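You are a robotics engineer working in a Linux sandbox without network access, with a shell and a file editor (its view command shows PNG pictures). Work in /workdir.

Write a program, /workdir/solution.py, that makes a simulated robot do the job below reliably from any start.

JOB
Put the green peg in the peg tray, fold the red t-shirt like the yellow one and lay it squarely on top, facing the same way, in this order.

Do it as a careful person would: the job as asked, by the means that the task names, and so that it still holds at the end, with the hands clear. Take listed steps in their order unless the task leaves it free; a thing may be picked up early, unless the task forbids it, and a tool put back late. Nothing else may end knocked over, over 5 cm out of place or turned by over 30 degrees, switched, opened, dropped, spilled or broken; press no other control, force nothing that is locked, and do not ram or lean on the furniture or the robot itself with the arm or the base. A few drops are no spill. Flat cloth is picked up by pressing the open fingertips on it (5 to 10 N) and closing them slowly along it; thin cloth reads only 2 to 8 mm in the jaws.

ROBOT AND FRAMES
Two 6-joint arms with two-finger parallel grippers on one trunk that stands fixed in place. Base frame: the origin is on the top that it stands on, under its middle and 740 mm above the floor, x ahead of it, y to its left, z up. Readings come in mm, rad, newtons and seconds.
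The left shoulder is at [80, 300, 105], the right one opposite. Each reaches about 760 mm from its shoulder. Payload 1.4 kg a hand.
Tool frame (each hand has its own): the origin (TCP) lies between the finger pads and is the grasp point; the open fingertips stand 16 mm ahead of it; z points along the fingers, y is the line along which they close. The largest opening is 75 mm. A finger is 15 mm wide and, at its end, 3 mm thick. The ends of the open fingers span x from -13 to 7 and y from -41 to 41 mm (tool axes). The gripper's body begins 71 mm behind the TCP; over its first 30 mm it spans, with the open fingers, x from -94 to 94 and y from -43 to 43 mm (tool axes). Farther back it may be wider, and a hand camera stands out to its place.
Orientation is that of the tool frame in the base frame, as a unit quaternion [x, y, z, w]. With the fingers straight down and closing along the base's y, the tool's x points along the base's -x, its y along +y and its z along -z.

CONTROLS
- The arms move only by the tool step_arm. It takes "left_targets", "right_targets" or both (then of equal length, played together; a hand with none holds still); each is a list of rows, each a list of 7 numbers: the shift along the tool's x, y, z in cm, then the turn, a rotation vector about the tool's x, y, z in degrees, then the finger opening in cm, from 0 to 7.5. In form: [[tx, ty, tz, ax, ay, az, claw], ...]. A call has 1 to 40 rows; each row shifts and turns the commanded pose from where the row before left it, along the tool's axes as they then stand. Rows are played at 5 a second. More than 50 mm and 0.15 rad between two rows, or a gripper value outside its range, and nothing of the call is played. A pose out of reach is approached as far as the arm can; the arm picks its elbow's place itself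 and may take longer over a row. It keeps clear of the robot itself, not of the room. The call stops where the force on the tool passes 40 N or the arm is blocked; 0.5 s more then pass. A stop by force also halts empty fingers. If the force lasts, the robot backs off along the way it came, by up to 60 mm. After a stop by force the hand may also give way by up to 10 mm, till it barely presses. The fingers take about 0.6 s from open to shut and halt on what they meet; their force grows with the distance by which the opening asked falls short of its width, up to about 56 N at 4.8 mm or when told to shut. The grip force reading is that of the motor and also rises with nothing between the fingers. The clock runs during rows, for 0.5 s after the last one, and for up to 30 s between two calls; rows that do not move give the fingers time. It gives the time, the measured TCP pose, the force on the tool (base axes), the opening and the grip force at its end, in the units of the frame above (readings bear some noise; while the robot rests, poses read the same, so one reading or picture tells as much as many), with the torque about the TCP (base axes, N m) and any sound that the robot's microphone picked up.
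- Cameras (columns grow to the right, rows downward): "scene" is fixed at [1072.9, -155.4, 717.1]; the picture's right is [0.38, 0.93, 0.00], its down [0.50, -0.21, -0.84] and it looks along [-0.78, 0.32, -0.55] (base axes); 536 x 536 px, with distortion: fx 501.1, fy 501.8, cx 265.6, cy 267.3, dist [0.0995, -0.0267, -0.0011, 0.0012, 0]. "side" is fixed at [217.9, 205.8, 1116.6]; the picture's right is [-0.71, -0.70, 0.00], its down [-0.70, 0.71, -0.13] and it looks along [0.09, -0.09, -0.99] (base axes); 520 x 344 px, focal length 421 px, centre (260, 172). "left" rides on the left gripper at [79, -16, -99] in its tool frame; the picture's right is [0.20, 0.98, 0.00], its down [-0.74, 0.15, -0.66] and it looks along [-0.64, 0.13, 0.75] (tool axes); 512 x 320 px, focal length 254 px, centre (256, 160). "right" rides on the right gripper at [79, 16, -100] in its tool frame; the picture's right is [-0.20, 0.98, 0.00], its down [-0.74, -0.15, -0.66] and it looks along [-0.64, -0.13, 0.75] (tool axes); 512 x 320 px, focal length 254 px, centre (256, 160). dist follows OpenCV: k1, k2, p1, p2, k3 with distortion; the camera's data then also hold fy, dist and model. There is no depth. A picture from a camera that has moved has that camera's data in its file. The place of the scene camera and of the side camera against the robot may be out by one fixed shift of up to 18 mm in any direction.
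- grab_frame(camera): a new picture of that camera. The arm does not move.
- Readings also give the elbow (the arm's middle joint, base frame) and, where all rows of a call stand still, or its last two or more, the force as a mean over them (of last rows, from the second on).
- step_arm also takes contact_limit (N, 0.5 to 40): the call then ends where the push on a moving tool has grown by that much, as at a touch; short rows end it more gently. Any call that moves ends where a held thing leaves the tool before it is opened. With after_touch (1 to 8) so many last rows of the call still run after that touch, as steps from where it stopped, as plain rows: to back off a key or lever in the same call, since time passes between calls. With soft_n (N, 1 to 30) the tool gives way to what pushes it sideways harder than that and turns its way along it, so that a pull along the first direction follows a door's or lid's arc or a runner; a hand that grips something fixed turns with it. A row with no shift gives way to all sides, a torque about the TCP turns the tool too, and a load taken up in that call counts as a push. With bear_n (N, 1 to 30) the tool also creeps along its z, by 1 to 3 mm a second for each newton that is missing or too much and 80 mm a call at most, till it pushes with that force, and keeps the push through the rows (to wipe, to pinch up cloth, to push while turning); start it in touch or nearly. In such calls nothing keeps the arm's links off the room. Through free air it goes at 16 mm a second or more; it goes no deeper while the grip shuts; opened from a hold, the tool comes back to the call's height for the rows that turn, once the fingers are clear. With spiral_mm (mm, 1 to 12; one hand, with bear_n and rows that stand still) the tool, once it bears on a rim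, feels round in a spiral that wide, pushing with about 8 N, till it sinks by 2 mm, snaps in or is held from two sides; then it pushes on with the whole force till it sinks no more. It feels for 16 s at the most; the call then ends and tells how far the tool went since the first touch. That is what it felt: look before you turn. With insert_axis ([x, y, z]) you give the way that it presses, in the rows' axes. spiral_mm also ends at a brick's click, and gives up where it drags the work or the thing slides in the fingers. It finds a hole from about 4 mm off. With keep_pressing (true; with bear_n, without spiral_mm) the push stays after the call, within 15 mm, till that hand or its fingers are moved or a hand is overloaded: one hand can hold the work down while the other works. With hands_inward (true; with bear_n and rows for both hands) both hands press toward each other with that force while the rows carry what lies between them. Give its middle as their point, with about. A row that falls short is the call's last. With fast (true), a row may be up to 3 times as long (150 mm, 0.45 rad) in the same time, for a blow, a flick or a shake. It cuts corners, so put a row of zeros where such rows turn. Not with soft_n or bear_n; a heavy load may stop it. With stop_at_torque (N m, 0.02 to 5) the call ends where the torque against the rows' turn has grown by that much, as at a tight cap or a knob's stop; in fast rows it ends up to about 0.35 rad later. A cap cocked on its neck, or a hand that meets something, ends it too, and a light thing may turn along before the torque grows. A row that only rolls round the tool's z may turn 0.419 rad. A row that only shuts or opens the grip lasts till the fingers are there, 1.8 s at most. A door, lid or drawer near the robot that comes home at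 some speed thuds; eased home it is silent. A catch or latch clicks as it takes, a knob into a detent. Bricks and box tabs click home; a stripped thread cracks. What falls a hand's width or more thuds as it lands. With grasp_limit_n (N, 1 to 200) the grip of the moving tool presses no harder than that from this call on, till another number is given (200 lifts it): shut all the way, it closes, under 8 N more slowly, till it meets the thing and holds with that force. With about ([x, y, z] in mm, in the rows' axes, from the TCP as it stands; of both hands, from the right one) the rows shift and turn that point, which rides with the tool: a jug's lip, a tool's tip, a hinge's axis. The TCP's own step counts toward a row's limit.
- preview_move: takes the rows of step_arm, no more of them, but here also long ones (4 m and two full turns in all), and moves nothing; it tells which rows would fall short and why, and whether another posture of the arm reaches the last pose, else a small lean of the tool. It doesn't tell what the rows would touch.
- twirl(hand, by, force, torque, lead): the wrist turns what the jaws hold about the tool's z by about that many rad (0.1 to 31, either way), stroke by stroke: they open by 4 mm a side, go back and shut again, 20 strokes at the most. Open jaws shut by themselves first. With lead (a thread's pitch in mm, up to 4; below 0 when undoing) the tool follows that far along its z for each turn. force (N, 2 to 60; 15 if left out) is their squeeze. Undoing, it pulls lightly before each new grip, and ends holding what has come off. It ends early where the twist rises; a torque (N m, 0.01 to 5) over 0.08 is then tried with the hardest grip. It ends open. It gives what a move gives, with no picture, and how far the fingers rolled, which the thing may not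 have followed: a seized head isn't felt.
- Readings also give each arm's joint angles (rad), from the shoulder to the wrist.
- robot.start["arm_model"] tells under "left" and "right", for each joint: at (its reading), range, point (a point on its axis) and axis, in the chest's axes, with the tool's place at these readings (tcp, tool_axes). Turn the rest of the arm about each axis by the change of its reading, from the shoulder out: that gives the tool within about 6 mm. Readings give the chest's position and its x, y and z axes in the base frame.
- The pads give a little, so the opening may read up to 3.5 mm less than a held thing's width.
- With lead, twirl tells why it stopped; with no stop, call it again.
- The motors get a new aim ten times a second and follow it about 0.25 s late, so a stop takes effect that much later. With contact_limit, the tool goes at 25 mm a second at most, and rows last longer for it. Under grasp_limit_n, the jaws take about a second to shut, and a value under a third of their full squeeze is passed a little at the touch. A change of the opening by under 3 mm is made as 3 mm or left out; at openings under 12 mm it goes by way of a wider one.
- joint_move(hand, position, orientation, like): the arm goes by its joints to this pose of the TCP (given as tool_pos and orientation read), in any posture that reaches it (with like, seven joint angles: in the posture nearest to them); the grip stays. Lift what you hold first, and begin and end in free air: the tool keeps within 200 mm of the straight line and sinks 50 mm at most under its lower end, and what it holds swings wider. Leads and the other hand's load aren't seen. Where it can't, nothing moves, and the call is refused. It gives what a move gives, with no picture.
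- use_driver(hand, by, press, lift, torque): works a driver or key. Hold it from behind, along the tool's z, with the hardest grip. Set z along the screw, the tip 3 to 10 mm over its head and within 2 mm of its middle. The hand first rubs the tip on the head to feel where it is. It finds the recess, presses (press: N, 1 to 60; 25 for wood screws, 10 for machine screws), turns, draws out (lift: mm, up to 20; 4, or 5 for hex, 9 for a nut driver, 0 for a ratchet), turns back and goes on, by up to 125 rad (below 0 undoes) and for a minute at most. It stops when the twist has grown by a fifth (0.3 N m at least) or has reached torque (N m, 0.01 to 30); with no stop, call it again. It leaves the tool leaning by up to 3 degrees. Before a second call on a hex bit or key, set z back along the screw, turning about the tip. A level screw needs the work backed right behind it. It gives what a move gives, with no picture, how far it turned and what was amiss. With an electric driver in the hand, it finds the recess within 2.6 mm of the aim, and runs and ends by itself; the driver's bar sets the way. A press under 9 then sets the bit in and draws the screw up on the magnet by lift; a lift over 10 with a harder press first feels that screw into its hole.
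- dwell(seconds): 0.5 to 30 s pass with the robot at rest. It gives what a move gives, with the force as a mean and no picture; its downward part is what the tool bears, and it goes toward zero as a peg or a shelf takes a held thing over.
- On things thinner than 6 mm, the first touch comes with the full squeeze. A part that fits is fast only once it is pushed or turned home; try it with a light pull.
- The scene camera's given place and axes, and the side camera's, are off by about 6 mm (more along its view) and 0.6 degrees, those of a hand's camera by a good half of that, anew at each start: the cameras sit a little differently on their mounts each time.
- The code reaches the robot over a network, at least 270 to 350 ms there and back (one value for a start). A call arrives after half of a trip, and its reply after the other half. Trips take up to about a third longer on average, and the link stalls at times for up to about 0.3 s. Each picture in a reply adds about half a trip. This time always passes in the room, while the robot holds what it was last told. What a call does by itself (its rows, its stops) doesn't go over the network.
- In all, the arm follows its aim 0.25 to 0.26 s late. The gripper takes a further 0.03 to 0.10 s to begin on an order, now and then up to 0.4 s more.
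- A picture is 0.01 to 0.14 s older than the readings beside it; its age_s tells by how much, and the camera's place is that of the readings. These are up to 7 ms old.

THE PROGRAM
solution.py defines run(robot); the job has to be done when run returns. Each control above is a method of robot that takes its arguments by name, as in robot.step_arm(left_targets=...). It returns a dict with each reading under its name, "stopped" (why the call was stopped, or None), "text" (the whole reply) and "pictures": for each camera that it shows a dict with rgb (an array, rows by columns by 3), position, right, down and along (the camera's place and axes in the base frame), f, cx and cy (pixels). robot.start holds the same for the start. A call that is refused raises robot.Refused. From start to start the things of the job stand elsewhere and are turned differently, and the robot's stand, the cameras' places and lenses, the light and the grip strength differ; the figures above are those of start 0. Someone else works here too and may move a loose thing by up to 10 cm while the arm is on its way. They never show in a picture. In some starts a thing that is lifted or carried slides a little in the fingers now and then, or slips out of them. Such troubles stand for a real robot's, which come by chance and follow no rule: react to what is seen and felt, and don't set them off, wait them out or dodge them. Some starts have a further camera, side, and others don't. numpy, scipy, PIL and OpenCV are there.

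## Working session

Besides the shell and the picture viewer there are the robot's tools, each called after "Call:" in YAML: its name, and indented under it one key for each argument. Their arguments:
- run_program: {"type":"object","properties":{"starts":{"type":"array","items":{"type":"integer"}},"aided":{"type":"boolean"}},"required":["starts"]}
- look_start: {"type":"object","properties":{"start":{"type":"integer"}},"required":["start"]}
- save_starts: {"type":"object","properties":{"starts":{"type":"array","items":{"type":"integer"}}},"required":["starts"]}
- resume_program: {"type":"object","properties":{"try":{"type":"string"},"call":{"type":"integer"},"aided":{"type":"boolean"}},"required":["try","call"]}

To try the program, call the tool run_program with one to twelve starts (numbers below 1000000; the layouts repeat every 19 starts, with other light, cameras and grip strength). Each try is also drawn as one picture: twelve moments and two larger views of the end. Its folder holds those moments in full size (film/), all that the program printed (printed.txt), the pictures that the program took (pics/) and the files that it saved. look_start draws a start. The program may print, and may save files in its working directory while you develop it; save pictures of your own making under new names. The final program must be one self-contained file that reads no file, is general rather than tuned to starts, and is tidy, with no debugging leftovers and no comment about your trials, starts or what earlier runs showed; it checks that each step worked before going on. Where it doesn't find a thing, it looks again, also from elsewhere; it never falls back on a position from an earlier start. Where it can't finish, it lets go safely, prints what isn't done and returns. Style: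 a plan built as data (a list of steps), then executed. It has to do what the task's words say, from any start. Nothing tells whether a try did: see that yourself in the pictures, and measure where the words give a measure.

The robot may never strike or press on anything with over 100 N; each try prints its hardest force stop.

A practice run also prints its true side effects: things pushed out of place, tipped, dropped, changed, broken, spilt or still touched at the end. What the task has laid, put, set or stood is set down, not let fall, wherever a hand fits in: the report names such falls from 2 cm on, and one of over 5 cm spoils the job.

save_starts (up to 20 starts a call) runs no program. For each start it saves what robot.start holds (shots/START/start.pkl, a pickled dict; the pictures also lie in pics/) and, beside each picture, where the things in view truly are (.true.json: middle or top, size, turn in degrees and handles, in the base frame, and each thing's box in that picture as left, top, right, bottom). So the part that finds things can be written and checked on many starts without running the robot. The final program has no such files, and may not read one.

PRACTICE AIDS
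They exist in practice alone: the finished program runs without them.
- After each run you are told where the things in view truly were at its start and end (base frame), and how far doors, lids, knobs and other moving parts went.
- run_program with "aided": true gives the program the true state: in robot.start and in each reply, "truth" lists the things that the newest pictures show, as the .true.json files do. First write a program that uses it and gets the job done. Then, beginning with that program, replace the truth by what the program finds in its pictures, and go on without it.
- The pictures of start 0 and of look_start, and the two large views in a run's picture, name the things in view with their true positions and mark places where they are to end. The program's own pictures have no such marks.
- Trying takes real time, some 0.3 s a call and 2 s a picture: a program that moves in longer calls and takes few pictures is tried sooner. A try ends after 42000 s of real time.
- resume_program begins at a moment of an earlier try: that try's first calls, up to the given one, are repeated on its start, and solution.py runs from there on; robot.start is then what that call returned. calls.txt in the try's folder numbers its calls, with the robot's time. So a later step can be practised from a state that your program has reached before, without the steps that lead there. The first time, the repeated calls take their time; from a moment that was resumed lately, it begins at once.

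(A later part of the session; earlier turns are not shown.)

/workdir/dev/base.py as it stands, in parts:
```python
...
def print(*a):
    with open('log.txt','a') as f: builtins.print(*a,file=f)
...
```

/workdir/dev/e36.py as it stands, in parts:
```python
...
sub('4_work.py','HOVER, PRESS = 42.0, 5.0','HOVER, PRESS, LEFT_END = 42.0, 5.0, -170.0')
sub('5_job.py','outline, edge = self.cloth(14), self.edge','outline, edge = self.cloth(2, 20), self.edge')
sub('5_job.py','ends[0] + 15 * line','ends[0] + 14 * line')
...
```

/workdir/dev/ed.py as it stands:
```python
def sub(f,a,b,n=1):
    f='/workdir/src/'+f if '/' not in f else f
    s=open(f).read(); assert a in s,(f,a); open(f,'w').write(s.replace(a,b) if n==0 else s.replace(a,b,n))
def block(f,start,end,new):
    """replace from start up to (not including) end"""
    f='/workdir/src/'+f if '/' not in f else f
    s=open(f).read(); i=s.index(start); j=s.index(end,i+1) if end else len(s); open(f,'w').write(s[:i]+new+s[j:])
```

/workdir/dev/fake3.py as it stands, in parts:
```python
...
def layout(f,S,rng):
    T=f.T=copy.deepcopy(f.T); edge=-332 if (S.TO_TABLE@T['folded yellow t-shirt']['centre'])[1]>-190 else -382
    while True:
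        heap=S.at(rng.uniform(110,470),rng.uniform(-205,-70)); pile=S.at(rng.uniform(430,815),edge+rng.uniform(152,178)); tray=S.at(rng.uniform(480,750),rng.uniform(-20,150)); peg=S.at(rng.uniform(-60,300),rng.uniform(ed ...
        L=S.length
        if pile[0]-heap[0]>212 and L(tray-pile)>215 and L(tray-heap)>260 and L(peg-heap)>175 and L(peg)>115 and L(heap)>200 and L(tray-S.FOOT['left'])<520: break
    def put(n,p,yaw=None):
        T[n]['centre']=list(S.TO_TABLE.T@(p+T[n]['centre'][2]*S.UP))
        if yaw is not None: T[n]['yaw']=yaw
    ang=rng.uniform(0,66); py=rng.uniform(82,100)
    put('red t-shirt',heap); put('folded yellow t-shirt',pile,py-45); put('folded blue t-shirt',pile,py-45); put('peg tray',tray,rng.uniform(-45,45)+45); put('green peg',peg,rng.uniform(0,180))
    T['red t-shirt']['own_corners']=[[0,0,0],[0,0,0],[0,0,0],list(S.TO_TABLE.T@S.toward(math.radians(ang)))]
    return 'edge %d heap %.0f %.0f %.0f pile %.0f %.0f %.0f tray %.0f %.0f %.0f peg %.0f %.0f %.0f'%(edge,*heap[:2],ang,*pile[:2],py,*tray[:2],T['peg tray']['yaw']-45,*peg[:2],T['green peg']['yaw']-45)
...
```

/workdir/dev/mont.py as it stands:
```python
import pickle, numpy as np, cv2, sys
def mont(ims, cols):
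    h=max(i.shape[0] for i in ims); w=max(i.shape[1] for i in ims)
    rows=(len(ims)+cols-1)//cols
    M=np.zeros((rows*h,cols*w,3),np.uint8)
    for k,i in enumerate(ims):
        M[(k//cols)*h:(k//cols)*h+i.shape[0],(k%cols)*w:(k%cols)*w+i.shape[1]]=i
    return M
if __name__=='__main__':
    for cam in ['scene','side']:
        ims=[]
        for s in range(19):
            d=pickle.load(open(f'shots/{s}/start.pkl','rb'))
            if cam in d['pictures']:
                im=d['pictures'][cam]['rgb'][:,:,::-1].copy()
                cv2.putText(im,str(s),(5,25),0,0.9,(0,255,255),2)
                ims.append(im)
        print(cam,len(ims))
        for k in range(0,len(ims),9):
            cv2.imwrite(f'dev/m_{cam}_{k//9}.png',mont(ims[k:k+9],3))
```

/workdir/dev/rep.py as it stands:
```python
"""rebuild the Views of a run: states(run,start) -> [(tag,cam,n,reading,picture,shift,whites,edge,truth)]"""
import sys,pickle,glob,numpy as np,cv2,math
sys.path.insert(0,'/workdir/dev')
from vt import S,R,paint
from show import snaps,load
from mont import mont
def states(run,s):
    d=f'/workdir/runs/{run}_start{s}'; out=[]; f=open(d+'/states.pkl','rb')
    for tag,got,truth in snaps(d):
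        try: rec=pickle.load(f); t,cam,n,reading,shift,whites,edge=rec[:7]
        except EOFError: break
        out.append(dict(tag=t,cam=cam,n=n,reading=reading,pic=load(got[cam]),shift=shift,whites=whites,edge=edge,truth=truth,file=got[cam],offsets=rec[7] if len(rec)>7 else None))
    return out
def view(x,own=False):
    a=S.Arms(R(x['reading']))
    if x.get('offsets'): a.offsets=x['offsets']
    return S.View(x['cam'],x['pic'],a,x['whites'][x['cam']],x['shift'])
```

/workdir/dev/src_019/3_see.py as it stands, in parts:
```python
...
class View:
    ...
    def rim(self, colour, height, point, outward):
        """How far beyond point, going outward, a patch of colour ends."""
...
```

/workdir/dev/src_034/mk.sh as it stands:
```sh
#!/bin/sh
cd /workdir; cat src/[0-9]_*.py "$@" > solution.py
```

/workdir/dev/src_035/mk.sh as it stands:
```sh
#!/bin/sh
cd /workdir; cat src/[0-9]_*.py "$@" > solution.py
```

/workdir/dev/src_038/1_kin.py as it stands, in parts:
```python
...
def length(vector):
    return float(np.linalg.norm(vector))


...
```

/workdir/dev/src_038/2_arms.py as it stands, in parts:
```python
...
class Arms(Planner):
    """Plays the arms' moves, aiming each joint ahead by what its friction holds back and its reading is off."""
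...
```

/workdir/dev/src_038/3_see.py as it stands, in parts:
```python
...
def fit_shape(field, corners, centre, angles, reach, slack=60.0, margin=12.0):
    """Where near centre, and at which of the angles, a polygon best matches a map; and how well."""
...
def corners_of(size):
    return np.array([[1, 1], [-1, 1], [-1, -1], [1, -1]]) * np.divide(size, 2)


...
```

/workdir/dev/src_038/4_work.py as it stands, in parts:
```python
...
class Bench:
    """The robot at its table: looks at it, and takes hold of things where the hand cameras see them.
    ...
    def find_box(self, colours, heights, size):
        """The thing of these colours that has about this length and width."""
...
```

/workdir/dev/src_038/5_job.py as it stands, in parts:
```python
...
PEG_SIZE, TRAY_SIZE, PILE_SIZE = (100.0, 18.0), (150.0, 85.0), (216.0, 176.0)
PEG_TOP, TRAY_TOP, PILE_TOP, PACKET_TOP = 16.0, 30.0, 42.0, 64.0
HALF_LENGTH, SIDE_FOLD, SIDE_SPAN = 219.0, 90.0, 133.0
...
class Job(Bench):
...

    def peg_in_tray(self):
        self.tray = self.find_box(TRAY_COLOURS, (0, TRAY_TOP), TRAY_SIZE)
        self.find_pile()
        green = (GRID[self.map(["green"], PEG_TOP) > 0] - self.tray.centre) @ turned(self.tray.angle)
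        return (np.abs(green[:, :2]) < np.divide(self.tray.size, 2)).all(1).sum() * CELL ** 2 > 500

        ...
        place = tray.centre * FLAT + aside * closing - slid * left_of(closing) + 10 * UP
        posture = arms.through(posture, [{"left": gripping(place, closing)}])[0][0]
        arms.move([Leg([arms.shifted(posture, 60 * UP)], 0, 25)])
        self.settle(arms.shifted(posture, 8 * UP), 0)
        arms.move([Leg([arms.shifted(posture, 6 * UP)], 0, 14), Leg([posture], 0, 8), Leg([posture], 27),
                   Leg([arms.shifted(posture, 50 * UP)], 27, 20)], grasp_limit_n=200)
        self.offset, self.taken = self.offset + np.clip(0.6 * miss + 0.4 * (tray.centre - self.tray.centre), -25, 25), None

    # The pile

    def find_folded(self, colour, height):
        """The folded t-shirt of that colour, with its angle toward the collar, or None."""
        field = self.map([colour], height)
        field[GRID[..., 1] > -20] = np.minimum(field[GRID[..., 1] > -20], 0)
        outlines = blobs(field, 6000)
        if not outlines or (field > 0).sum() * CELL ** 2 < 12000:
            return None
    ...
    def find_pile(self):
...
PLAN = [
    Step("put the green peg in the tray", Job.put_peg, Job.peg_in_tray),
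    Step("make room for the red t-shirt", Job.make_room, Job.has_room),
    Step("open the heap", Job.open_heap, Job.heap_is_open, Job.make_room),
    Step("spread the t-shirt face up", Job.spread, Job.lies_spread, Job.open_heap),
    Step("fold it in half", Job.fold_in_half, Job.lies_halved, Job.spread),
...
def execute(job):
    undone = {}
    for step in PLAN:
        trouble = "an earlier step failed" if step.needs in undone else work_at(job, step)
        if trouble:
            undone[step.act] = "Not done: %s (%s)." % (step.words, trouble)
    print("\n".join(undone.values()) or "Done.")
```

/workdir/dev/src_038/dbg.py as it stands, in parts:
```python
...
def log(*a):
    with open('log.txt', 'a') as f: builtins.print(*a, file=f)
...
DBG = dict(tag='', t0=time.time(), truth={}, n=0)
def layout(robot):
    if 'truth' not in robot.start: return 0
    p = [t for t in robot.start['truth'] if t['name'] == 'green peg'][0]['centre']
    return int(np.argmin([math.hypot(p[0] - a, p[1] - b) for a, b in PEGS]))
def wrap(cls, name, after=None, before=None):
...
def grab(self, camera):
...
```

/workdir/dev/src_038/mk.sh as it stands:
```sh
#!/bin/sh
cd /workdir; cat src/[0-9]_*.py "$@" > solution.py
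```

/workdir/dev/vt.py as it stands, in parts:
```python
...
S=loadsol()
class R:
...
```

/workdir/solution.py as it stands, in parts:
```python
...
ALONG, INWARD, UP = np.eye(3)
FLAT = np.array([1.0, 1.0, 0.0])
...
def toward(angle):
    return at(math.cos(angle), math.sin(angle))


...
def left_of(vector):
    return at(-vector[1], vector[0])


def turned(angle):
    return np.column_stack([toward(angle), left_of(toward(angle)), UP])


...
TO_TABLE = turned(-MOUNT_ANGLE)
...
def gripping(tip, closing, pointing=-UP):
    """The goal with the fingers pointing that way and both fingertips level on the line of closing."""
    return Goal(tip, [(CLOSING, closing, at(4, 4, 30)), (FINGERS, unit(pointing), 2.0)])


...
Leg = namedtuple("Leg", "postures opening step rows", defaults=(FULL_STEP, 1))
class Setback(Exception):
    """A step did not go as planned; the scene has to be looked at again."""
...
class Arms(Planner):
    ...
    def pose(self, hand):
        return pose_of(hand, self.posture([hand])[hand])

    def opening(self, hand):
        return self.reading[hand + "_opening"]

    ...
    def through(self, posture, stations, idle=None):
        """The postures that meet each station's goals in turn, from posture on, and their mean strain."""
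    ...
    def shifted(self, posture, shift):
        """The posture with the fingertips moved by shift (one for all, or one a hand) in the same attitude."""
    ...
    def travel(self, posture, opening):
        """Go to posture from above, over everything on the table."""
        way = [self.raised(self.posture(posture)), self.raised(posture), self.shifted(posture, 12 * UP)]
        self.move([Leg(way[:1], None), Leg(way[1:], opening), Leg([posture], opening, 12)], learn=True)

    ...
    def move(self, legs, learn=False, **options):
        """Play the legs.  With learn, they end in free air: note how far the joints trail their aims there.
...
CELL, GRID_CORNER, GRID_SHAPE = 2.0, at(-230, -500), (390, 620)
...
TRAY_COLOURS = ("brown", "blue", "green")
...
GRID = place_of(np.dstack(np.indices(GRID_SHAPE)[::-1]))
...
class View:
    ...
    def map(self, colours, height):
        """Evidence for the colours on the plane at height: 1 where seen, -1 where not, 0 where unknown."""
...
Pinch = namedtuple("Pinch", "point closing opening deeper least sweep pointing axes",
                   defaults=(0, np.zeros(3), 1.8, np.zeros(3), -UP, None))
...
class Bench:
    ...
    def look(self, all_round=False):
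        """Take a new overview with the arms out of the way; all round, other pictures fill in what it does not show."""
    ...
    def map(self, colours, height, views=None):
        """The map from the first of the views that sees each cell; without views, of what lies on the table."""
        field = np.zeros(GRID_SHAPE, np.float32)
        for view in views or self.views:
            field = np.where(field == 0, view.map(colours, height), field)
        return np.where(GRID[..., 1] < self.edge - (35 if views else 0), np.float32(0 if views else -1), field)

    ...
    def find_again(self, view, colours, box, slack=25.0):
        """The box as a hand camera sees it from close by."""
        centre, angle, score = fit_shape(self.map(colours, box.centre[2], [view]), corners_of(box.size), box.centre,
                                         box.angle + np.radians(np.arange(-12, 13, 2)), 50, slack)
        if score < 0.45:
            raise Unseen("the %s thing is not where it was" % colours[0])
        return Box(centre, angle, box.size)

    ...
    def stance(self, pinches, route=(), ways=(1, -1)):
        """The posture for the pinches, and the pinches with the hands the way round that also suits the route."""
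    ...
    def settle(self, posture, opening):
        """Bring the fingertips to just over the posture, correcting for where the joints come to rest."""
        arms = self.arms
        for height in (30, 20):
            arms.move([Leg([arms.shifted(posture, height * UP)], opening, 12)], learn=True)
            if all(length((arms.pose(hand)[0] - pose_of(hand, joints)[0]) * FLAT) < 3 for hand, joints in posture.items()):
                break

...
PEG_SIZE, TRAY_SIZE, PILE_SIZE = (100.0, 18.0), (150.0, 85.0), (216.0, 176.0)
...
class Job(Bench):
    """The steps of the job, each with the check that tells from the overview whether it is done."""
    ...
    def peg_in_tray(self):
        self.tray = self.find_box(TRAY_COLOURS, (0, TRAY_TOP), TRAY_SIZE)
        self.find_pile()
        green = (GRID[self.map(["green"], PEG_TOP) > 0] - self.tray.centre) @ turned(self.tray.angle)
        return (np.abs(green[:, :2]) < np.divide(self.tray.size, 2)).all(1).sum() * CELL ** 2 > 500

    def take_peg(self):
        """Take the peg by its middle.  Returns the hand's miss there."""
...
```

```bash
cd /workdir && cat > dev/r38.py <<'E'


def put_peg(self):
    arms, miss = self.arms, self.take_peg()
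    def note(what):
        v = self.grab("left"); t = DBG['truth']['peg tray']; c = TO_TABLE @ t['centre'] * FLAT
        F = turned(math.radians(t['yaw'] - 45)); tip, ax = arms.pose("left")
        if F[:, 0] @ ax[:, 0] < 0: F = turned(math.radians(t['yaw'] + 135))
        p = DBG['truth']['green peg']
        log('   NOTE', what, 'tip', (tip - c) @ F, 'peg', (TO_TABLE @ p['centre'] - c) @ F, 'peg-tip', (TO_TABLE @ p['centre'] - tip) @ F, 'tilt', p.get('tilt'), 'yaw', p['yaw'] - t['yaw'], 'fingers', ax[:, 2] @ F * 57)
        return v, c, F
    note('taken')
    tray = self.tray._replace(centre=self.tray.centre + miss / 2)
    posture, pinches = self.stance({"left": Pinch(tray.centre * FLAT + 10 * UP, left_of(toward(tray.angle)))})
    closing = pinches["left"].closing
    arms.travel(arms.shifted(posture, 95 * UP + 55 * left_of(closing) - 60 * closing), 0)
    note('far')
    arms.move([Leg([arms.shifted(posture, 95 * UP + 25 * left_of(closing) - 60 * closing)], 0, 12)])
    view, c, F = note('look')
    tray = self.find_again(view, TRAY_COLOURS[:2], tray)
    closing = left_of(toward(tray.angle)) * np.sign(left_of(toward(tray.angle)) @ closing)
    other = GRID[(view.map(["blue"], 18) > 0) & (np.linalg.norm(GRID - tray.centre * FLAT, axis=2) < 70)]
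    aside = -13 * np.sign((other.mean(0) - tray.centre) @ closing) if len(other) > 30 else 0
    tip = arms.pose("left")[0]
    ahead = (GRID[view.map(["green"], tip[2] + 10) > 0] - tip) @ left_of(closing)
    slid = np.clip(np.percentile(ahead, 99.5) - PEG_SIZE[0] / 2, -30, 30) if len(ahead) > 20 else 0
    place = tray.centre * FLAT + aside * closing - slid * left_of(closing) + 10 * UP
    log('   NOTE place', (place - c) @ F, 'tray', (tray.centre - c) @ F, 'slid', round(float(slid)), 'at', c)
    posture = arms.through(posture, [{"left": gripping(place, closing)}])[0][0]
    arms.move([Leg([arms.shifted(posture, 60 * UP)], 0, 25)])
    note('over')
    self.settle(arms.shifted(posture, 8 * UP), 0)
    note('hover')
    arms.move([Leg([arms.shifted(posture, 6 * UP)], 0, 14), Leg([posture], 0, 8)], grasp_limit_n=200)
    note('down')
    arms.move([Leg([posture], 27), Leg([arms.shifted(posture, 50 * UP)], 27, 20)], grasp_limit_n=200)
    note('up')


def run(robot):
    job = Job(robot)
    job.look(); job.peg_in_tray(); put_peg(job); job.look()
E
src/mk.sh src/dbg.py dev/r38.py
```

```text
(no output)
```

Call:
run_program:
  starts: [561,436,434,247,250,256]
  aided: true

```text
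start 561: the program ran to its end; ended at 52 s after 28 calls; force stops 0; side effects: none; picture: runs/039_start561/film.png
truly, at the start (base frame, mm): green peg middle [196.0, -209.0, 8.0], turned 64.0 degrees; peg tray top [485.0, 513.0, 5.0], turned 62.0 degrees; red t-shirt middle [347.0, 131.0, 26.0], its own corners (two of the hem, then the upper outer ends) [[336.0, 147.0, 1.0], [332.0, 80.0, 1.0], [330.0, 38.0, 5.0], [334.0, 229.0, 1.0]], the middle of its top edge [283.0, 36.0, 1.0], 24% lying open; folded yellow t-shirt middle [562.0, 252.0, 31.0], turned 49.0 degrees; folded blue t-shirt middle [558.0, 249.0, 10.0], turned 47.0 degrees; peg tray middle [485.0, 513.0, 15.0], turned 62.0 degrees; blue peg middle [468.0, 528.0, 13.0], turned 65.0 degrees
truly, at the end (base frame, mm): green peg middle [508.0, 521.0, 13.0], turned -117.0 degrees; peg tray top [485.0, 513.0, 5.0], turned 62.0 degrees; red t-shirt middle [347.0, 131.0, 26.0], its own corners (two of the hem, then the upper outer ends) [[336.0, 147.0, 1.0], [332.0, 80.0, 1.0], [330.0, 38.0, 5.0], [334.0, 229.0, 1.0]], the middle of its top edge [283.0, 36.0, 1.0], 24% lying open; blue peg middle [468.0, 528.0, 13.0], turned 65.0 degrees; peg tray middle [485.0, 513.0, 15.0], turned 62.0 degrees

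start 436: the program ran to its end; ended at 47 s after 28 calls; force stops 0; side effects: none; picture: runs/039_start436/film.png
truly, at the start (base frame, mm): green peg middle [191.0, 6.0, 8.0], turned -164.0 degrees; peg tray top [427.0, 518.0, 5.0], turned 10.0 degrees; red t-shirt middle [399.0, 123.0, 26.0], its own corners (two of the hem, then the upper outer ends) [[398.0, 142.0, 1.0], [359.0, 88.0, 1.0], [335.0, 54.0, 5.0], [439.0, 211.0, 1.0]], the middle of its top edge [294.0, 77.0, 1.0], 24% lying open; folded yellow t-shirt middle [565.0, 259.0, 31.0], turned 47.0 degrees; folded blue t-shirt middle [564.0, 255.0, 10.0], turned 45.0 degrees; peg tray middle [427.0, 518.0, 15.0], turned 10.0 degrees; blue peg middle [428.0, 541.0, 13.0], turned 13.0 degrees
truly, at the end (base frame, mm): green peg middle [437.0, 493.0, 13.0], turned -173.0 degrees; peg tray top [429.0, 513.0, 5.0], turned 8.0 degrees; red t-shirt middle [399.0, 123.0, 26.0], its own corners (two of the hem, then the upper outer ends) [[398.0, 142.0, 1.0], [359.0, 88.0, 1.0], [335.0, 54.0, 5.0], [439.0, 211.0, 1.0]], the middle of its top edge [294.0, 77.0, 1.0], 24% lying open; blue peg middle [430.0, 536.0, 13.0], turned 11.0 degrees; peg tray middle [429.0, 513.0, 15.0], turned 8.0 degrees

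start 434: the program ran to its end; ended at 49 s after 27 calls; force stops 0; side effects: none; picture: runs/039_start434/film.png
truly, at the start (base frame, mm): green peg middle [233.0, -151.0, 8.0], turned -134.0 degrees; peg tray top [401.0, 396.0, 5.0], turned 48.0 degrees; red t-shirt middle [354.0, 79.0, 26.0], its own corners (two of the hem, then the upper outer ends) [[345.0, 96.0, 1.0], [333.0, 30.0, 1.0], [326.0, -12.0, 5.0], [353.0, 178.0, 1.0]], the middle of its top edge [279.0, -8.0, 1.0], 24% lying open; peg tray middle [401.0, 396.0, 15.0], turned 48.0 degrees; blue peg middle [388.0, 415.0, 13.0], turned 51.0 degrees; folded yellow t-shirt middle [578.0, 270.0, 31.0], turned 44.0 degrees; folded blue t-shirt middle [578.0, 267.0, 10.0], turned 42.0 degrees
truly, at the end (base frame, mm): green peg middle [420.0, 387.0, 13.0], turned -133.0 degrees; peg tray top [403.0, 395.0, 5.0], turned 47.0 degrees; red t-shirt middle [354.0, 79.0, 26.0], its own corners (two of the hem, then the upper outer ends) [[345.0, 96.0, 1.0], [333.0, 30.0, 1.0], [326.0, -12.0, 5.0], [353.0, 178.0, 1.0]], the middle of its top edge [279.0, -8.0, 1.0], 24% lying open; blue peg middle [389.0, 414.0, 13.0], turned 50.0 degrees; peg tray middle [403.0, 395.0, 15.0], turned 47.0 degrees

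start 247: the program ran to its end; ended at 55 s after 29 calls; force stops 0; side effects: none; picture: runs/039_start247/film.png
truly, at the start (base frame, mm): green peg middle [252.0, -82.0, 8.0], turned 65.0 degrees; peg tray top [421.0, 533.0, 5.0], turned 42.0 degrees; red t-shirt middle [318.0, 105.0, 26.0], its own corners (two of the hem, then the upper outer ends) [[306.0, 119.0, 1.0], [310.0, 52.0, 1.0], [313.0, 10.0, 5.0], [293.0, 200.0, 1.0]], the middle of its top edge [266.0, 2.0, 1.0], 24% lying open; folded yellow t-shirt middle [606.0, 292.0, 31.0], turned 46.0 degrees; folded blue t-shirt middle [605.0, 289.0, 10.0], turned 43.0 degrees; peg tray middle [421.0, 533.0, 15.0], turned 42.0 degrees; blue peg middle [410.0, 552.0, 13.0], turned 45.0 degrees
truly, at the end (base frame, mm): green peg middle [434.0, 528.0, 13.0], turned -137.0 degrees; peg tray top [421.0, 533.0, 5.0], turned 42.0 degrees; red t-shirt middle [318.0, 105.0, 26.0], its own corners (two of the hem, then the upper outer ends) [[306.0, 119.0, 1.0], [310.0, 52.0, 1.0], [313.0, 10.0, 5.0], [293.0, 200.0, 1.0]], the middle of its top edge [266.0, 2.0, 1.0], 24% lying open; blue peg middle [410.0, 552.0, 13.0], turned 45.0 degrees; peg tray middle [421.0, 533.0, 15.0], turned 42.0 degrees

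start 250: the program ran to its end; ended at 50 s after 28 calls; force stops 0; side effects: none; picture: runs/039_start250/film.png
truly, at the start (base frame, mm): green peg middle [315.0, -24.0, 8.0], turned 12.0 degrees; peg tray top [390.0, 568.0, 5.0], turned 9.0 degrees; red t-shirt middle [294.0, 173.0, 26.0], its own corners (two of the hem, then the upper outer ends) [[281.0, 187.0, 1.0], [284.0, 121.0, 1.0], [287.0, 78.0, 5.0], [270.0, 269.0, 1.0]], the middle of its top edge [241.0, 71.0, 1.0], 24% lying open; peg tray middle [390.0, 568.0, 15.0], turned 9.0 degrees; folded yellow t-shirt middle [660.0, 421.0, 31.0], turned 41.0 degrees; folded blue t-shirt middle [661.0, 420.0, 10.0], turned 39.0 degrees; blue peg middle [391.0, 590.0, 13.0], turned 12.0 degrees
truly, at the end (base frame, mm): green peg middle [389.0, 546.0, 13.0], turned 6.0 degrees; peg tray top [390.0, 563.0, 5.0], turned 8.0 degrees; red t-shirt middle [294.0, 173.0, 26.0], its own corners (two of the hem, then the upper outer ends) [[281.0, 187.0, 1.0], [284.0, 121.0, 1.0], [287.0, 78.0, 5.0], [270.0, 269.0, 1.0]], the middle of its top edge [241.0, 71.0, 1.0], 24% lying open; blue peg middle [392.0, 586.0, 13.0], turned 11.0 degrees; peg tray middle [390.0, 563.0, 15.0], turned 8.0 degrees

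start 256: the program ran to its end; ended at 51 s after 29 calls; force stops 0; side effects: none; picture: runs/039_start256/film.png
truly, at the start (base frame, mm): green peg middle [317.0, -69.0, 8.0], turned -4.0 degrees; peg tray top [485.0, 485.0, 5.0], turned 32.0 degrees; red t-shirt middle [353.0, 203.0, 26.0], its own corners (two of the hem, then the upper outer ends) [[342.0, 218.0, 1.0], [336.0, 152.0, 1.0], [334.0, 110.0, 5.0], [341.0, 301.0, 1.0]], the middle of its top edge [287.0, 109.0, 1.0], 24% lying open; peg tray middle [485.0, 485.0, 15.0], turned 32.0 degrees; blue peg middle [477.0, 506.0, 13.0], turned 35.0 degrees; folded yellow t-shirt middle [676.0, 366.0, 31.0], turned 45.0 degrees; folded blue t-shirt middle [675.0, 363.0, 10.0], turned 43.0 degrees
truly, at the end (base frame, mm): green peg middle [500.0, 485.0, 13.0], turned 33.0 degrees; peg tray top [485.0, 485.0, 5.0], turned 32.0 degrees; red t-shirt middle [353.0, 203.0, 26.0], its own corners (two of the hem, then the upper outer ends) [[342.0, 218.0, 1.0], [336.0, 152.0, 1.0], [334.0, 110.0, 5.0], [341.0, 301.0, 1.0]], the middle of its top edge [287.0, 109.0, 1.0], 24% lying open; blue peg middle [476.0, 507.0, 13.0], turned 35.0 degrees; peg tray middle [485.0, 485.0, 15.0], turned 32.0 degrees
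```

```bash
cd /workdir && for s in 561 436 434 247 250 256; do echo == $s; grep "NOTE\|wrist left" runs/039_start$s/log.txt | sed 's/  */ /g'; done
```

```text
== 561
 wrist left [-0.7 0.3 -0.7]
 NOTE taken tip [-777.2 -89.1 9.6] peg [-772.7 -84.7 8. ] peg-tip [ 4.5 4.4 -1.6] tilt 0 yaw 4.0 fingers [-20.4 -1.6 -53.2]
 NOTE far tip [ 46.9 52.6 105.8] peg [ 52.4 50.5 109. ] peg-tip [ 5.5 -2.1 3.2] tilt 4 yaw -180.0 fingers [-17.2 -0. -54.4]
 NOTE look tip [ 13.9 55.7 106.6] peg [ 18.3 55. 112. ] peg-tip [ 4.4 -0.6 5.4] tilt 4 yaw -180.0 fingers [-23.2 0.8 -52.1]
 NOTE place [-21.4 16.5 10. ] tray [-5.5 3.6 30. ] slid 16 at [705.7 19.8 0. ]
 NOTE over tip [-26.7 17.3 73.7] peg [-23.2 16. 79. ] peg-tip [ 3.5 -1.4 5.3] tilt 2 yaw -179.0 fingers [-20. 0.5 -53.4]
 NOTE hover tip [-22. 19.2 50.4] peg [-17.4 17.9 54. ] peg-tip [ 4.6 -1.3 3.6] tilt 4 yaw -179.0 fingers [-16.8 0.8 -54.5]
 NOTE down tip [-22.9 16.8 14.7] peg [-18.7 16.1 20. ] peg-tip [ 4.2 -0.7 5.3] tilt 8 yaw -179.0 fingers [-13. 0.6 -55.5]
 NOTE up tip [-25.2 15.9 56.5] peg [-17.9 16.6 13. ] peg-tip [ 7.3 0.7 -43.5] tilt 0 yaw -179.0 fingers [-18. -0.3 -54.1]
== 436
 wrist left [1.3 0.2 3.2]
 NOTE taken tip [321.3 465.1 3.1] peg [321. 467.4 8. ] peg-tip [-0.3 2.2 4.9] tilt 0 yaw -174.0 fingers [ -1.5 0.3 -57. ]
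 NOTE far tip [ 50.3 58.4 105.4] peg [ 51.5 62. 113. ] peg-tip [1.3 3.6 7.6] tilt 2 yaw -179.0 fingers [ -0.4 -1.1 -57. ]
 NOTE look tip [ 22.8 64.6 105.2] peg [ 27.1 67.3 113. ] peg-tip [4.3 2.7 7.8] tilt 2 yaw -179.0 fingers [ -2.5 1.1 -56.9]
 NOTE place [-6.3 17.7 10. ] tray [ 2.1 4.3 30. ] slid 9 at [668.2 64.3 0. ]
 NOTE over tip [-8.2 12.6 69.9] peg [-6.1 17.3 76. ] peg-tip [2.1 4.7 6.1] tilt 1 yaw -182.0 fingers [ -2.3 -1.3 -56.9]
 NOTE hover tip [-8.6 14.9 38.2] peg [-6.1 17.3 44. ] peg-tip [2.5 2.4 5.8] tilt 2 yaw -181.0 fingers [ -0.4 -0.9 -57. ]
 NOTE down tip [-7.9 20.5 7.7] peg [-5.2 22.2 15. ] peg-tip [2.7 1.8 7.3] tilt 2 yaw -182.0 fingers [ -0.3 0.9 -57. ]
 NOTE up tip [-2.9 17.8 52.2] peg [-5.1 20.9 13. ] peg-tip [ -2.2 3.1 -39.2] tilt 0 yaw -181.0 fingers [ -0. 1.5 -57. ]
== 434
 wrist left [ 1.4 -0.2 0.6]
 NOTE taken tip [515.9 237.3 5.7] peg [519.7 241.8 8. ] peg-tip [3.8 4.5 2.3] tilt 0 yaw -182.0 fingers [ -0.2 0. -57. ]
 NOTE far tip [ 52.2 63.7 106.2] peg [ 54.6 69.4 114. ] peg-tip [2.4 5.7 7.8] tilt 3 yaw -179.0 fingers [ -0.1 1.3 -57. ]
 NOTE look tip [ 24.4 55.2 107.2] peg [ 30. 59.3 116. ] peg-tip [5.6 4.1 8.8] tilt 0 yaw -179.0 fingers [ -0.4 -0.5 -57. ]
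 NOTE place [-6.4 11.7 10. ] tray [-0.5 -1.5 30. ] slid 6 at [563.6 -3.5 0. ]
 NOTE over tip [-6.2 11. 70.2] peg [-5.5 16.6 78. ] peg-tip [0.7 5.6 7.8] tilt 2 yaw -181.0 fingers [ 0.7 0.5 -57. ]
 NOTE hover tip [-7.7 9.5 48.8] peg [-7.8 13.2 56. ] peg-tip [-0.1 3.7 7.2] tilt 2 yaw -181.0 fingers [ -0.3 -0.2 -57. ]
 NOTE down tip [-8.2 17.3 14.2] peg [-6. 20.1 21. ] peg-tip [2.2 2.8 6.8] tilt 3 yaw -181.0 fingers [ -0.1 1.5 -57. ]
 NOTE up tip [-6.1 7.5 62.6] peg [-5.7 17.9 13. ] peg-tip [ 0.3 10.4 -49.6] tilt 0 yaw -180.0 fingers [ 0.1 -0.6 -57. ]
== 247
 wrist left [-0.3 1.5 -1.7]
 NOTE taken tip [-540.8 -348.6 1.4] peg [-537.1 -344. 8. ] peg-tip [3.7 4.7 6.6] tilt 0 yaw 22.0 fingers [ -1.3 -0.4 -57. ]
 NOTE far tip [ 50.1 59.9 106.6] peg [ 58.4 61.8 114. ] peg-tip [8.3 1.9 7.4] tilt 3 yaw -182.0 fingers [ -3.8 0.8 -56.9]
 NOTE look tip [ 16.7 60.7 102.5] peg [ 24.2 64.3 110. ] peg-tip [7.5 3.6 7.5] tilt 7 yaw -182.0 fingers [ -7.9 -0.2 -56.4]
 NOTE place [-10.2 10.1 10. ] tray [-1.3 -2.9 30. ] slid 9 at [674.6 79.2 0. ]
 NOTE over tip [-3. 8. 66.9] peg [ 5.1 11.6 74. ] peg-tip [8.1 3.6 7.1] tilt 3 yaw -180.0 fingers [ -3.5 0.7 -56.9]
 NOTE hover tip [-11.4 13.1 35.7] peg [-5.8 16. 44. ] peg-tip [5.6 2.9 8.3] tilt 2 yaw -180.0 fingers [ -1.3 0.9 -57. ]
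 NOTE down tip [-12. 9.6 7.9] peg [-6.3 12.4 15. ] peg-tip [5.7 2.8 7.1] tilt 0 yaw -179.0 fingers [ -0.4 -0.6 -57. ]
 NOTE up tip [-7.3 8.1 58.2] peg [-6.3 12.4 13. ] peg-tip [ 0.9 4.3 -45.2] tilt 0 yaw -179.0 fingers [ -3. -0.6 -56.9]
== 250
 wrist left [-1.2 -0.6 -1.1]
 NOTE taken tip [162.6 577.1 2.1] peg [165.9 574.1 8. ] peg-tip [ 3.2 -3. 5.9] tilt 1 yaw 3.0 fingers [ -1.5 -0.5 -57. ]
 NOTE far tip [ 57.3 56.4 104. ] peg [ 62.9 51.8 111. ] peg-tip [ 5.5 -4.6 7. ] tilt 2 yaw 1.0 fingers [ -0.2 -0.9 -57. ]
 NOTE look tip [ 29.8 62.8 103.7] peg [ 35.7 59.1 111. ] peg-tip [ 5.9 -3.6 7.3] tilt 1 yaw 1.0 fingers [ -1.9 0.4 -57. ]
 NOTE place [-1.6 26.6 10. ] tray [ 1.8 13.5 30. ] slid 4 at [677.4 125.9 0. ]
 NOTE over tip [ 0.6 23.6 68.3] peg [ 4.3 20.6 76. ] peg-tip [ 3.6 -3. 7.7] tilt 1 yaw -2.0 fingers [ -0.9 -0.8 -57. ]
 NOTE hover tip [-3.3 27.3 48.5] peg [ 1.6 23. 55. ] peg-tip [ 4.9 -4.3 6.5] tilt 1 yaw -2.0 fingers [ -0.7 0.1 -57. ]
 NOTE down tip [ 0.3 23.5 12.2] peg [ 4.1 19.6 19. ] peg-tip [ 3.8 -3.9 6.8] tilt 2 yaw -1.0 fingers [ 0.1 -1.1 -57. ]
 NOTE up tip [-1.6 26. 55.1] peg [ 3.4 16.7 13. ] peg-tip [ 5. -9.3 -42.1] tilt 0 yaw -2.0 fingers [ 0.2 1.1 -57. ]
== 256
 wrist left [ 5.3 -0.7 1.8]
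 NOTE taken tip [450.2 369.2 3.9] peg [432.5 377.1 8. ] peg-tip [-17.7 7.9 4.1] tilt 0 yaw -37.0 fingers [ -0.9 0.6 -57. ]
 NOTE far tip [63.4 47.8 96.5] peg [47.2 56.6 97. ] peg-tip [-16.2 8.8 0.5] tilt 2 yaw 2.0 fingers [ -2.7 0.6 -56.9]
 NOTE look tip [ 35.3 44.4 104.9] peg [ 21.2 52.8 107. ] peg-tip [-14.1 8.4 2.1] tilt 7 yaw 2.0 fingers [ -8. -1.1 -56.4]
 NOTE place [ 9.5 -3.6 10. ] tray [ 18. -16.4 30. ] slid 8 at [685.9 0. 0. ]
 NOTE over tip [ 5.8 -5.3 69.4] peg [-8. 6.1 70. ] peg-tip [-13.7 11.5 0.6] tilt 6 yaw 2.0 fingers [ -7.6 0.1 -56.5]
 NOTE hover tip [13.2 -6.6 35.2] peg [ 0.2 2.2 37. ] peg-tip [-13. 8.9 1.8] tilt 1 yaw 2.0 fingers [ -2.8 -1.1 -56.9]
 NOTE down tip [-0.7 -2.6 13.8] peg [-13.9 9.9 15. ] peg-tip [-13.1 12.5 1.2] tilt 3 yaw 2.0 fingers [ -3.7 0.9 -56.9]
 NOTE up tip [11.5 -7.6 61.1] peg [-12.7 7.9 13. ] peg-tip [-24.2 15.6 -48.1] tilt 0 yaw 1.0 fingers [ -5.5 -1.7 -56.7]
```

```bash
cd /workdir && cat > dev/t38.py <<'E'
import sys,re; sys.path.insert(0,'/workdir/dev')
from rep import *
np.set_printoptions(precision=1,suppress=True,linewidth=200)
ims=[]; out=[]
for d in sorted(glob.glob('/workdir/runs/039_start*')):
    run,s=d.split('/')[-1].split('_start')
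    L=[x for x in states(run,s) if x['cam']=='left']
    for name,x in (('far',L[-6]),('look',L[-5])):
        T=x['truth']; tr,pg=T['peg tray'],T['green peg']
        c=S.TO_TABLE@tr['centre']; a=math.radians(tr['yaw']-45); F=S.turned(a)
        v=view(x); A=S.Arms(R(x['reading'])); A.offsets=x['offsets']; tip=A.pose('left')[0]
        if (v.position-c)@F[:,0]<0: F=S.turned(a+math.pi)
        true=(S.TO_TABLE@pg['centre']-tip)@F
        e=[]
        for h in (10,3,0):
            ahead=(S.GRID[v.map(['green'],tip[2]+h)>0]-tip)@F[:,0]; e.append(np.percentile(ahead,99.5)-51-true[0])
        g=(S.GRID[v.map(['green'],tip[2]+12)>0]-tip)@F; g=g[g[:,0]>15]
        t=[]
        for hs in ((30,),(15,22,30,38,45)):
            best=max(((S.fit_shape(v.map(S.TRAY_COLOURS[:2],h),S.corners_of((150,85)),c,a+np.radians(np.arange(-12,13,2)),50,25.),h) for h in hs),key=lambda r:r[0][2])
            (cc,aa,sc),h=best; t.append(np.r_[((cc-c)@F)[:2],sc*100,h])
        print(s,name,'true',true,'slid err',np.array(e),'aside',round(float(g[:,1].mean()),1),'tray',*t)
        im=x['pic']['rgb'][:,:,::-1].copy(); ims.append(im)
cv2.imwrite('/workdir/dev/a.png',mont(ims,4))
E
python3 dev/t38.py
```

```text
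247 far true [8.3 1.9 7.4] slid err [ 0.4 -1.5 -2.1] aside -0.3 tray [ 4.5  1.4 67.2 30. ] [-1.  -8.9 79.3 15. ]
247 look true [7.5 3.6 7.5] slid err [ 0.5 -1.6 -3.5] aside -0.2 tray [-1.3 -2.9 74.4 30. ] [ -6.7 -13.2  76.9  15. ]
250 far true [ 5.5 -4.6  7. ] slid err [-0.3 -3.9 -5.3] aside 3.4 tray [ 5.8 11.5 53.7 30. ] [ 3.7  7.5 54.1 22. ]
250 look true [ 5.9 -3.6  7.3] slid err [-2.7 -4.8 -5.6] aside 4.7 tray [ 1.8 13.5 62.9 30. ] [-1.6  1.2 68.5 15. ]
256 far true [-16.2   8.8   0.5] slid err [22.  19.6 18.9] aside -1.3 tray [ 23.4 -13.1  66.2  30. ] [ 17.9 -24.6  69.7  15. ]
256 look true [-14.1   8.4   2.1] slid err [21.3 18.7 17.6] aside -0.7 tray [ 15.6 -14.9  62.7  30. ] [ 17.  -20.7  65.1  22. ]
434 far true [2.4 5.7 7.8] slid err [ 0.1 -2.  -2.3] aside 6.0 tray [ 1.7  2.4 83.4 30. ] [ 1.7  2.4 83.4 30. ]
434 look true [5.6 4.1 8.8] slid err [-0.3 -2.1 -4. ] aside 2.9 tray [-0.6 -3.5 67.3 30. ] [ -3.  -11.4  78.1  15. ]
436 far true [1.3 3.6 7.6] slid err [3.1 1.4 0.8] aside 4.1 tray [ 6.7 -2.2 59.3 30. ] [  2.4 -10.1  72.2  15. ]
436 look true [4.3 2.7 7.8] slid err [3.7 2.  1.2] aside 4.4 tray [ 3.3  2.7 84.5 30. ] [ 2.8 -0.1 85.  22. ]
561 far true [ 5.5 -2.1  3.2] slid err [ 4.5 -0.  -2.5] aside 2.5 tray [ 5.2  4.5 63.6 30. ] [ 5.2  4.5 63.6 30. ]
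561 look true [ 4.4 -0.6  5.4] slid err [10.4  3.7  0.3] aside 3.2 tray [-5.5  3.6 72.5 30. ] [-5.5  3.6 72.5 30. ]
```

View /workdir/dev/a.png

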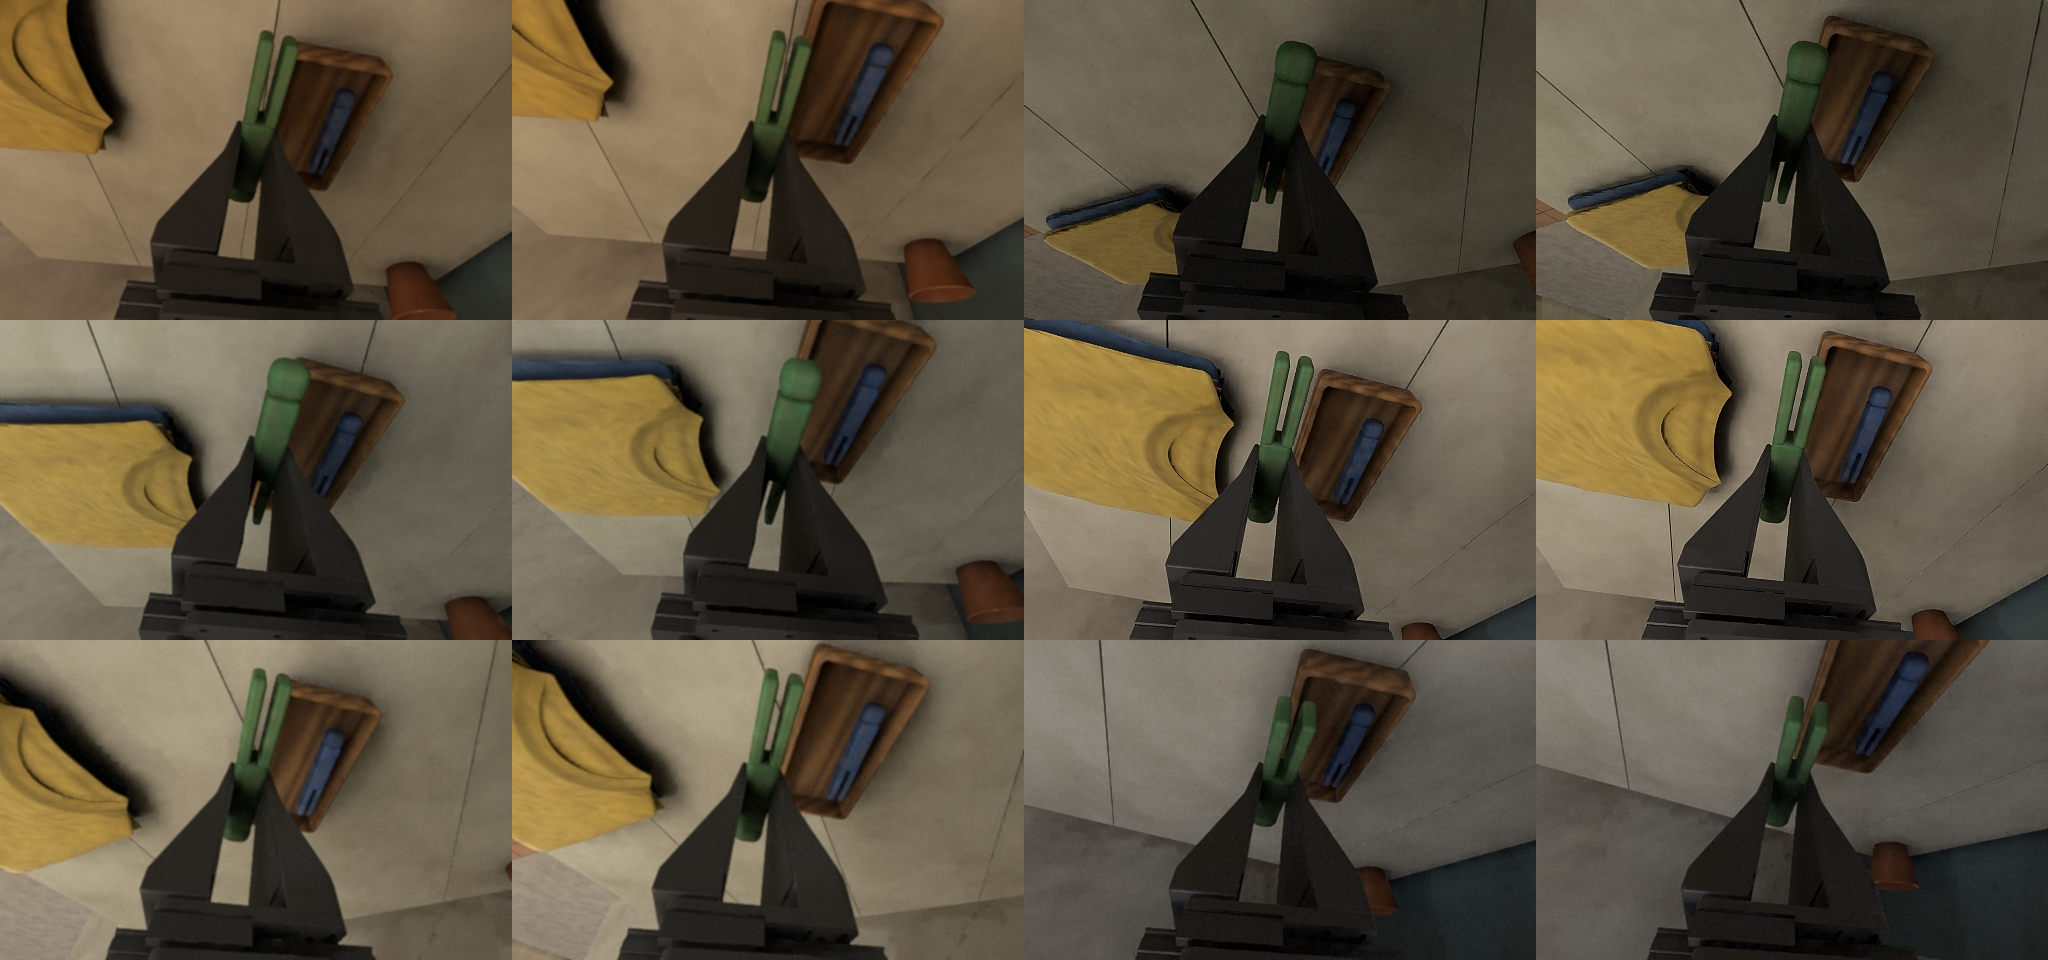

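```bash
cd /workdir && cat > dev/t39.py <<'E'
import sys,re; sys.path.insert(0,'/workdir/dev')
from rep import *
np.set_printoptions(precision=1,suppress=True,linewidth=200)
out={'side':[], 'scene':[]}
for d in sorted(glob.glob('/workdir/runs/0[23][234569]_start*')):
    run,s=d.split('/')[-1].split('_start')
    if run not in ('026','033','024','022','035','036','039'): continue
    try: X=states(run,s)
    except Exception: continue
    first=max([i for i,x in enumerate(X) if x['tag']=='put_peg' and x['cam']=='left'] or [999])
    seen=set()
    for x in X[first+1:]:
        if x['cam'] not in out or x['cam'] in seen: continue
        seen.add(x['cam'])
        T=x['truth']; tr,pg=T['peg tray'],T['green peg']
        c=S.TO_TABLE@tr['centre']; a=math.radians(tr['yaw']-45)
        if S.length(S.TO_TABLE@pg['centre']-c)>60: continue
        b=S.Job.__new__(S.Job); b.views=[view(x)]; b.edge=x['edge']
        try: tray=S.Bench.find_box.__closure__ and b.find_box(S.TRAY_COLOURS,(0,30),S.TRAY_SIZE)
        except S.Unseen: continue
        g=(S.GRID[b.map(['green'],21)>0]-tray.centre)@S.turned(tray.angle)
        g=g[(np.abs(g[:,:2])<np.divide(tray.size,2)+(20,0)).all(1)]
        away=np.sign((tray.centre-b.views[0].position)@S.toward(tray.angle))
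        true=away*(S.TO_TABLE@pg['centre']-c)@S.toward(tray.angle)
        est=np.percentile(away*g[:,0],99)-50 if len(g) else 99
        out[x['cam']].append((est-true,true,est,len(g)*4))
        if abs(est)>12 or abs(est-true)>6 or len(g)*4<700 or pg['centre'][2]>15: print(run,s,x['cam'],np.array(out[x['cam']][-1]),pg['centre'][2])
for k,v in out.items(): v=np.array(v); print(k,len(v),v.mean(0),v.std(0))
E
python3 dev/t39.py; rm -f log.txt
```

```text
026 247 scene [  -1.1  -13.8  -14.9 1904. ] 13.0
033 436 scene [  -4.1  -19.5  -23.6 1640. ] 25.0
033 436 side [   4.2   19.4   23.5 1924. ] 25.0
039 256 side [  -0.6   12.7   12.1 1840. ] 13.0
039 561 side [  -5.2   17.3   12.1 1840. ] 13.0
side 70 [  -2.5    2.4   -0.1 1860.2] [  1.8   5.1   6.  132.9]
scene 57 [  -2.2   -1.5   -3.6 2043.7] [  1.4   4.8   5.3 320.7]
```

```bash
cd /workdir && python3 - <<'E'
import sys; sys.path.insert(0,'dev')
from ed import *
block('5_job.py','    def peg_in_tray(self):','    # The pile','''    def green_at_tray(self):
        """The green cells in and on the tray, from its middle and in its axes."""
        green = (GRID[self.map(["green"], TRAY_FLOOR + PEG_TOP) > 0] - self.tray.centre) @ turned(self.tray.angle)
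        green = green[(np.abs(green[:, :2]) < np.divide(self.tray.size, 2) + (20, 0)).all(1)]
        return green if len(green) * CELL ** 2 > 500 else green[:0]

    def peg_in_tray(self):
        """Whether the peg lies in the tray with both ends clear of the rim, going by the end farther from the camera."""
        self.tray = self.find_box(TRAY_COLOURS, (0, TRAY_TOP), TRAY_SIZE)
        self.find_pile()
        beyond = self.green_at_tray()[:, 0] * np.sign((self.tray.centre - self.views[0].position) @ toward(self.tray.angle))
        return len(beyond) > 0 and abs(np.percentile(beyond, 99.8) - PEG_SIZE[0] / 2) < 17

    def take_peg(self):
        """Take the peg by its middle, from the table or off the tray's rim.  Returns the hand's miss there."""
        arms, (rise, opening) = self.arms, (10, 36) if len(self.green_at_tray()) else (0, 52)
        peg = seen = self.find_box(["green"], (rise + 6, rise + PEG_TOP - 4), PEG_SIZE)
        posture, pinches = self.stance({"left": Pinch(peg.centre - 8 * UP, left_of(toward(peg.angle)))})
        arms.travel(arms.shifted(posture, 62 * UP + 14 * left_of(pinches["left"].closing)), 70)
        for glance in range(3):
            last, seen = seen, self.find_again(self.grab("left"), ["green"], seen)
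            if glance and length(seen.centre - last.centre) < 9:
                break
            closing = left_of(toward(seen.angle))
            closing *= np.sign(closing @ pinches["left"].closing)
            posture = arms.through(posture, [{"left": gripping(seen.centre - 8 * UP, closing)}])[0][0]
            self.settle(posture, opening)
        arms.move([Leg([arms.shifted(posture, 6 * UP)], opening, 14), Leg([posture], opening, 8), Leg([posture], 0)],
                  grasp_limit_n=25)
        if not 11 < arms.opening("left") < 22:
            raise Setback("the peg is not between the fingers")
        self.taken = posture
        return np.clip((seen.centre - peg.centre) * FLAT, -25, 25)

    def put_peg(self):
        """Look into the tray with the peg in hand, and set it down beside the peg that lies there."""
        arms, miss = self.arms, self.take_peg()
        tray = self.tray._replace(centre=self.tray.centre + miss / 2)
        posture, pinches = self.stance({"left": Pinch(tray.centre * FLAT + 10 * UP, left_of(toward(tray.angle)))})
        closing = pinches["left"].closing
        arms.travel(arms.shifted(posture, 95 * UP + 42 * left_of(closing) - 76 * closing), 0)
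        if arms.opening("left") < 11:
            raise Setback("the peg slipped from the fingers")
        view = self.grab("left")
        tray = self.find_again(view, TRAY_COLOURS[:2], tray)
        closing = left_of(toward(tray.angle)) * np.sign(left_of(toward(tray.angle)) @ closing)
        other = GRID[(view.map(["blue"], 18) > 0) & (np.linalg.norm(GRID - tray.centre * FLAT, axis=2) < 70)]
        aside = -9 * np.sign((other.mean(0) - tray.centre) @ closing) if len(other) > 30 else 0
        tip = arms.pose("left")[0]
        ahead = (GRID[view.map(["green"], tip[2] + 3) > 0] - tip) @ left_of(closing)
        slid = np.clip(np.percentile(ahead, 99.5) - PEG_SIZE[0] / 2, -30, 30) if len(ahead) > 20 else 0
        place = tray.centre * FLAT + aside * closing - slid * left_of(closing) + 10 * UP
        posture = arms.through(posture, [{"left": gripping(place, closing)}])[0][0]
        arms.move([Leg([arms.shifted(posture, 60 * UP)], 0, 25)])
        self.settle(arms.shifted(posture, 8 * UP), 0)
        arms.move([Leg([arms.shifted(posture, 6 * UP)], 0, 14), Leg([posture], 0, 8), Leg([posture], 27),
                   Leg([arms.shifted(posture, 50 * UP)], 27, 20)], grasp_limit_n=200)
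        self.offset, self.taken = self.offset + np.clip(0.6 * miss + 0.4 * (tray.centre - self.tray.centre), -25, 25), None

''')
sub('5_job.py','PEG_TOP, TRAY_TOP, PILE_TOP, PACKET_TOP = 16.0, 30.0, 42.0, 64.0','PEG_TOP, TRAY_FLOOR, TRAY_TOP, PILE_TOP, PACKET_TOP = 16.0, 5.0, 30.0, 42.0, 64.0')
E
cat > dev/r39.py <<'E'


# peg only; the first placing is spoilt on purpose where SPOIL says so
SPOIL = {0: 27, 3: -27, 9: 27, 10: -27, 17: 27, 18: -27}
_again = Bench.find_again
def again(self, view, colours, box, *a):
    r = _again(self, view, colours, box, *a)
    if colours[0] == 'brown' and DBG.get('spoil'):
        r = r._replace(centre=r.centre + DBG.pop('spoil') * toward(r.angle))
    return r
Bench.find_again = again
def note(job, r):
    t, p = DBG['truth']['peg tray'], DBG['truth']['green peg']
    F = turned(math.radians(t['yaw'])); b = (np.array(DBG['truth']['blue peg']['centre']) - t['centre']) @ F
    log('   NOTE peg', (np.array(p['centre']) - t['centre']) @ F * (1, -np.sign(b[1]), 1), 'blue', b, 'tray', t['centre'], 'offset', job.offset)
wrap(Job, 'green_at_tray', note)
def run(robot):
    DBG['spoil'] = SPOIL.get(layout(robot)) if SPOILT else 0
    del PLAN[1:]
    execute(Job(robot))
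E
(cat dev/r39.py; echo "SPOILT = True") > dev/r39a.py; (cat dev/r39.py; echo "SPOILT = False") > dev/r39b.py; src/mk.sh src/dbg.py dev/r39a.py; python3 -c "import ast;ast.parse(open('solution.py').read())"; grep -n "peg.centre\|def unit\|def at(" solution.py | head
```

```text
24:def at(x, y, z=0.0):
32:def unit(vector):
972:        posture, pinches = self.stance({"left": Pinch(peg.centre - 8 * UP, left_of(toward(peg.angle)))})
987:        return np.clip((seen.centre - peg.centre) * FLAT, -25, 25)
```

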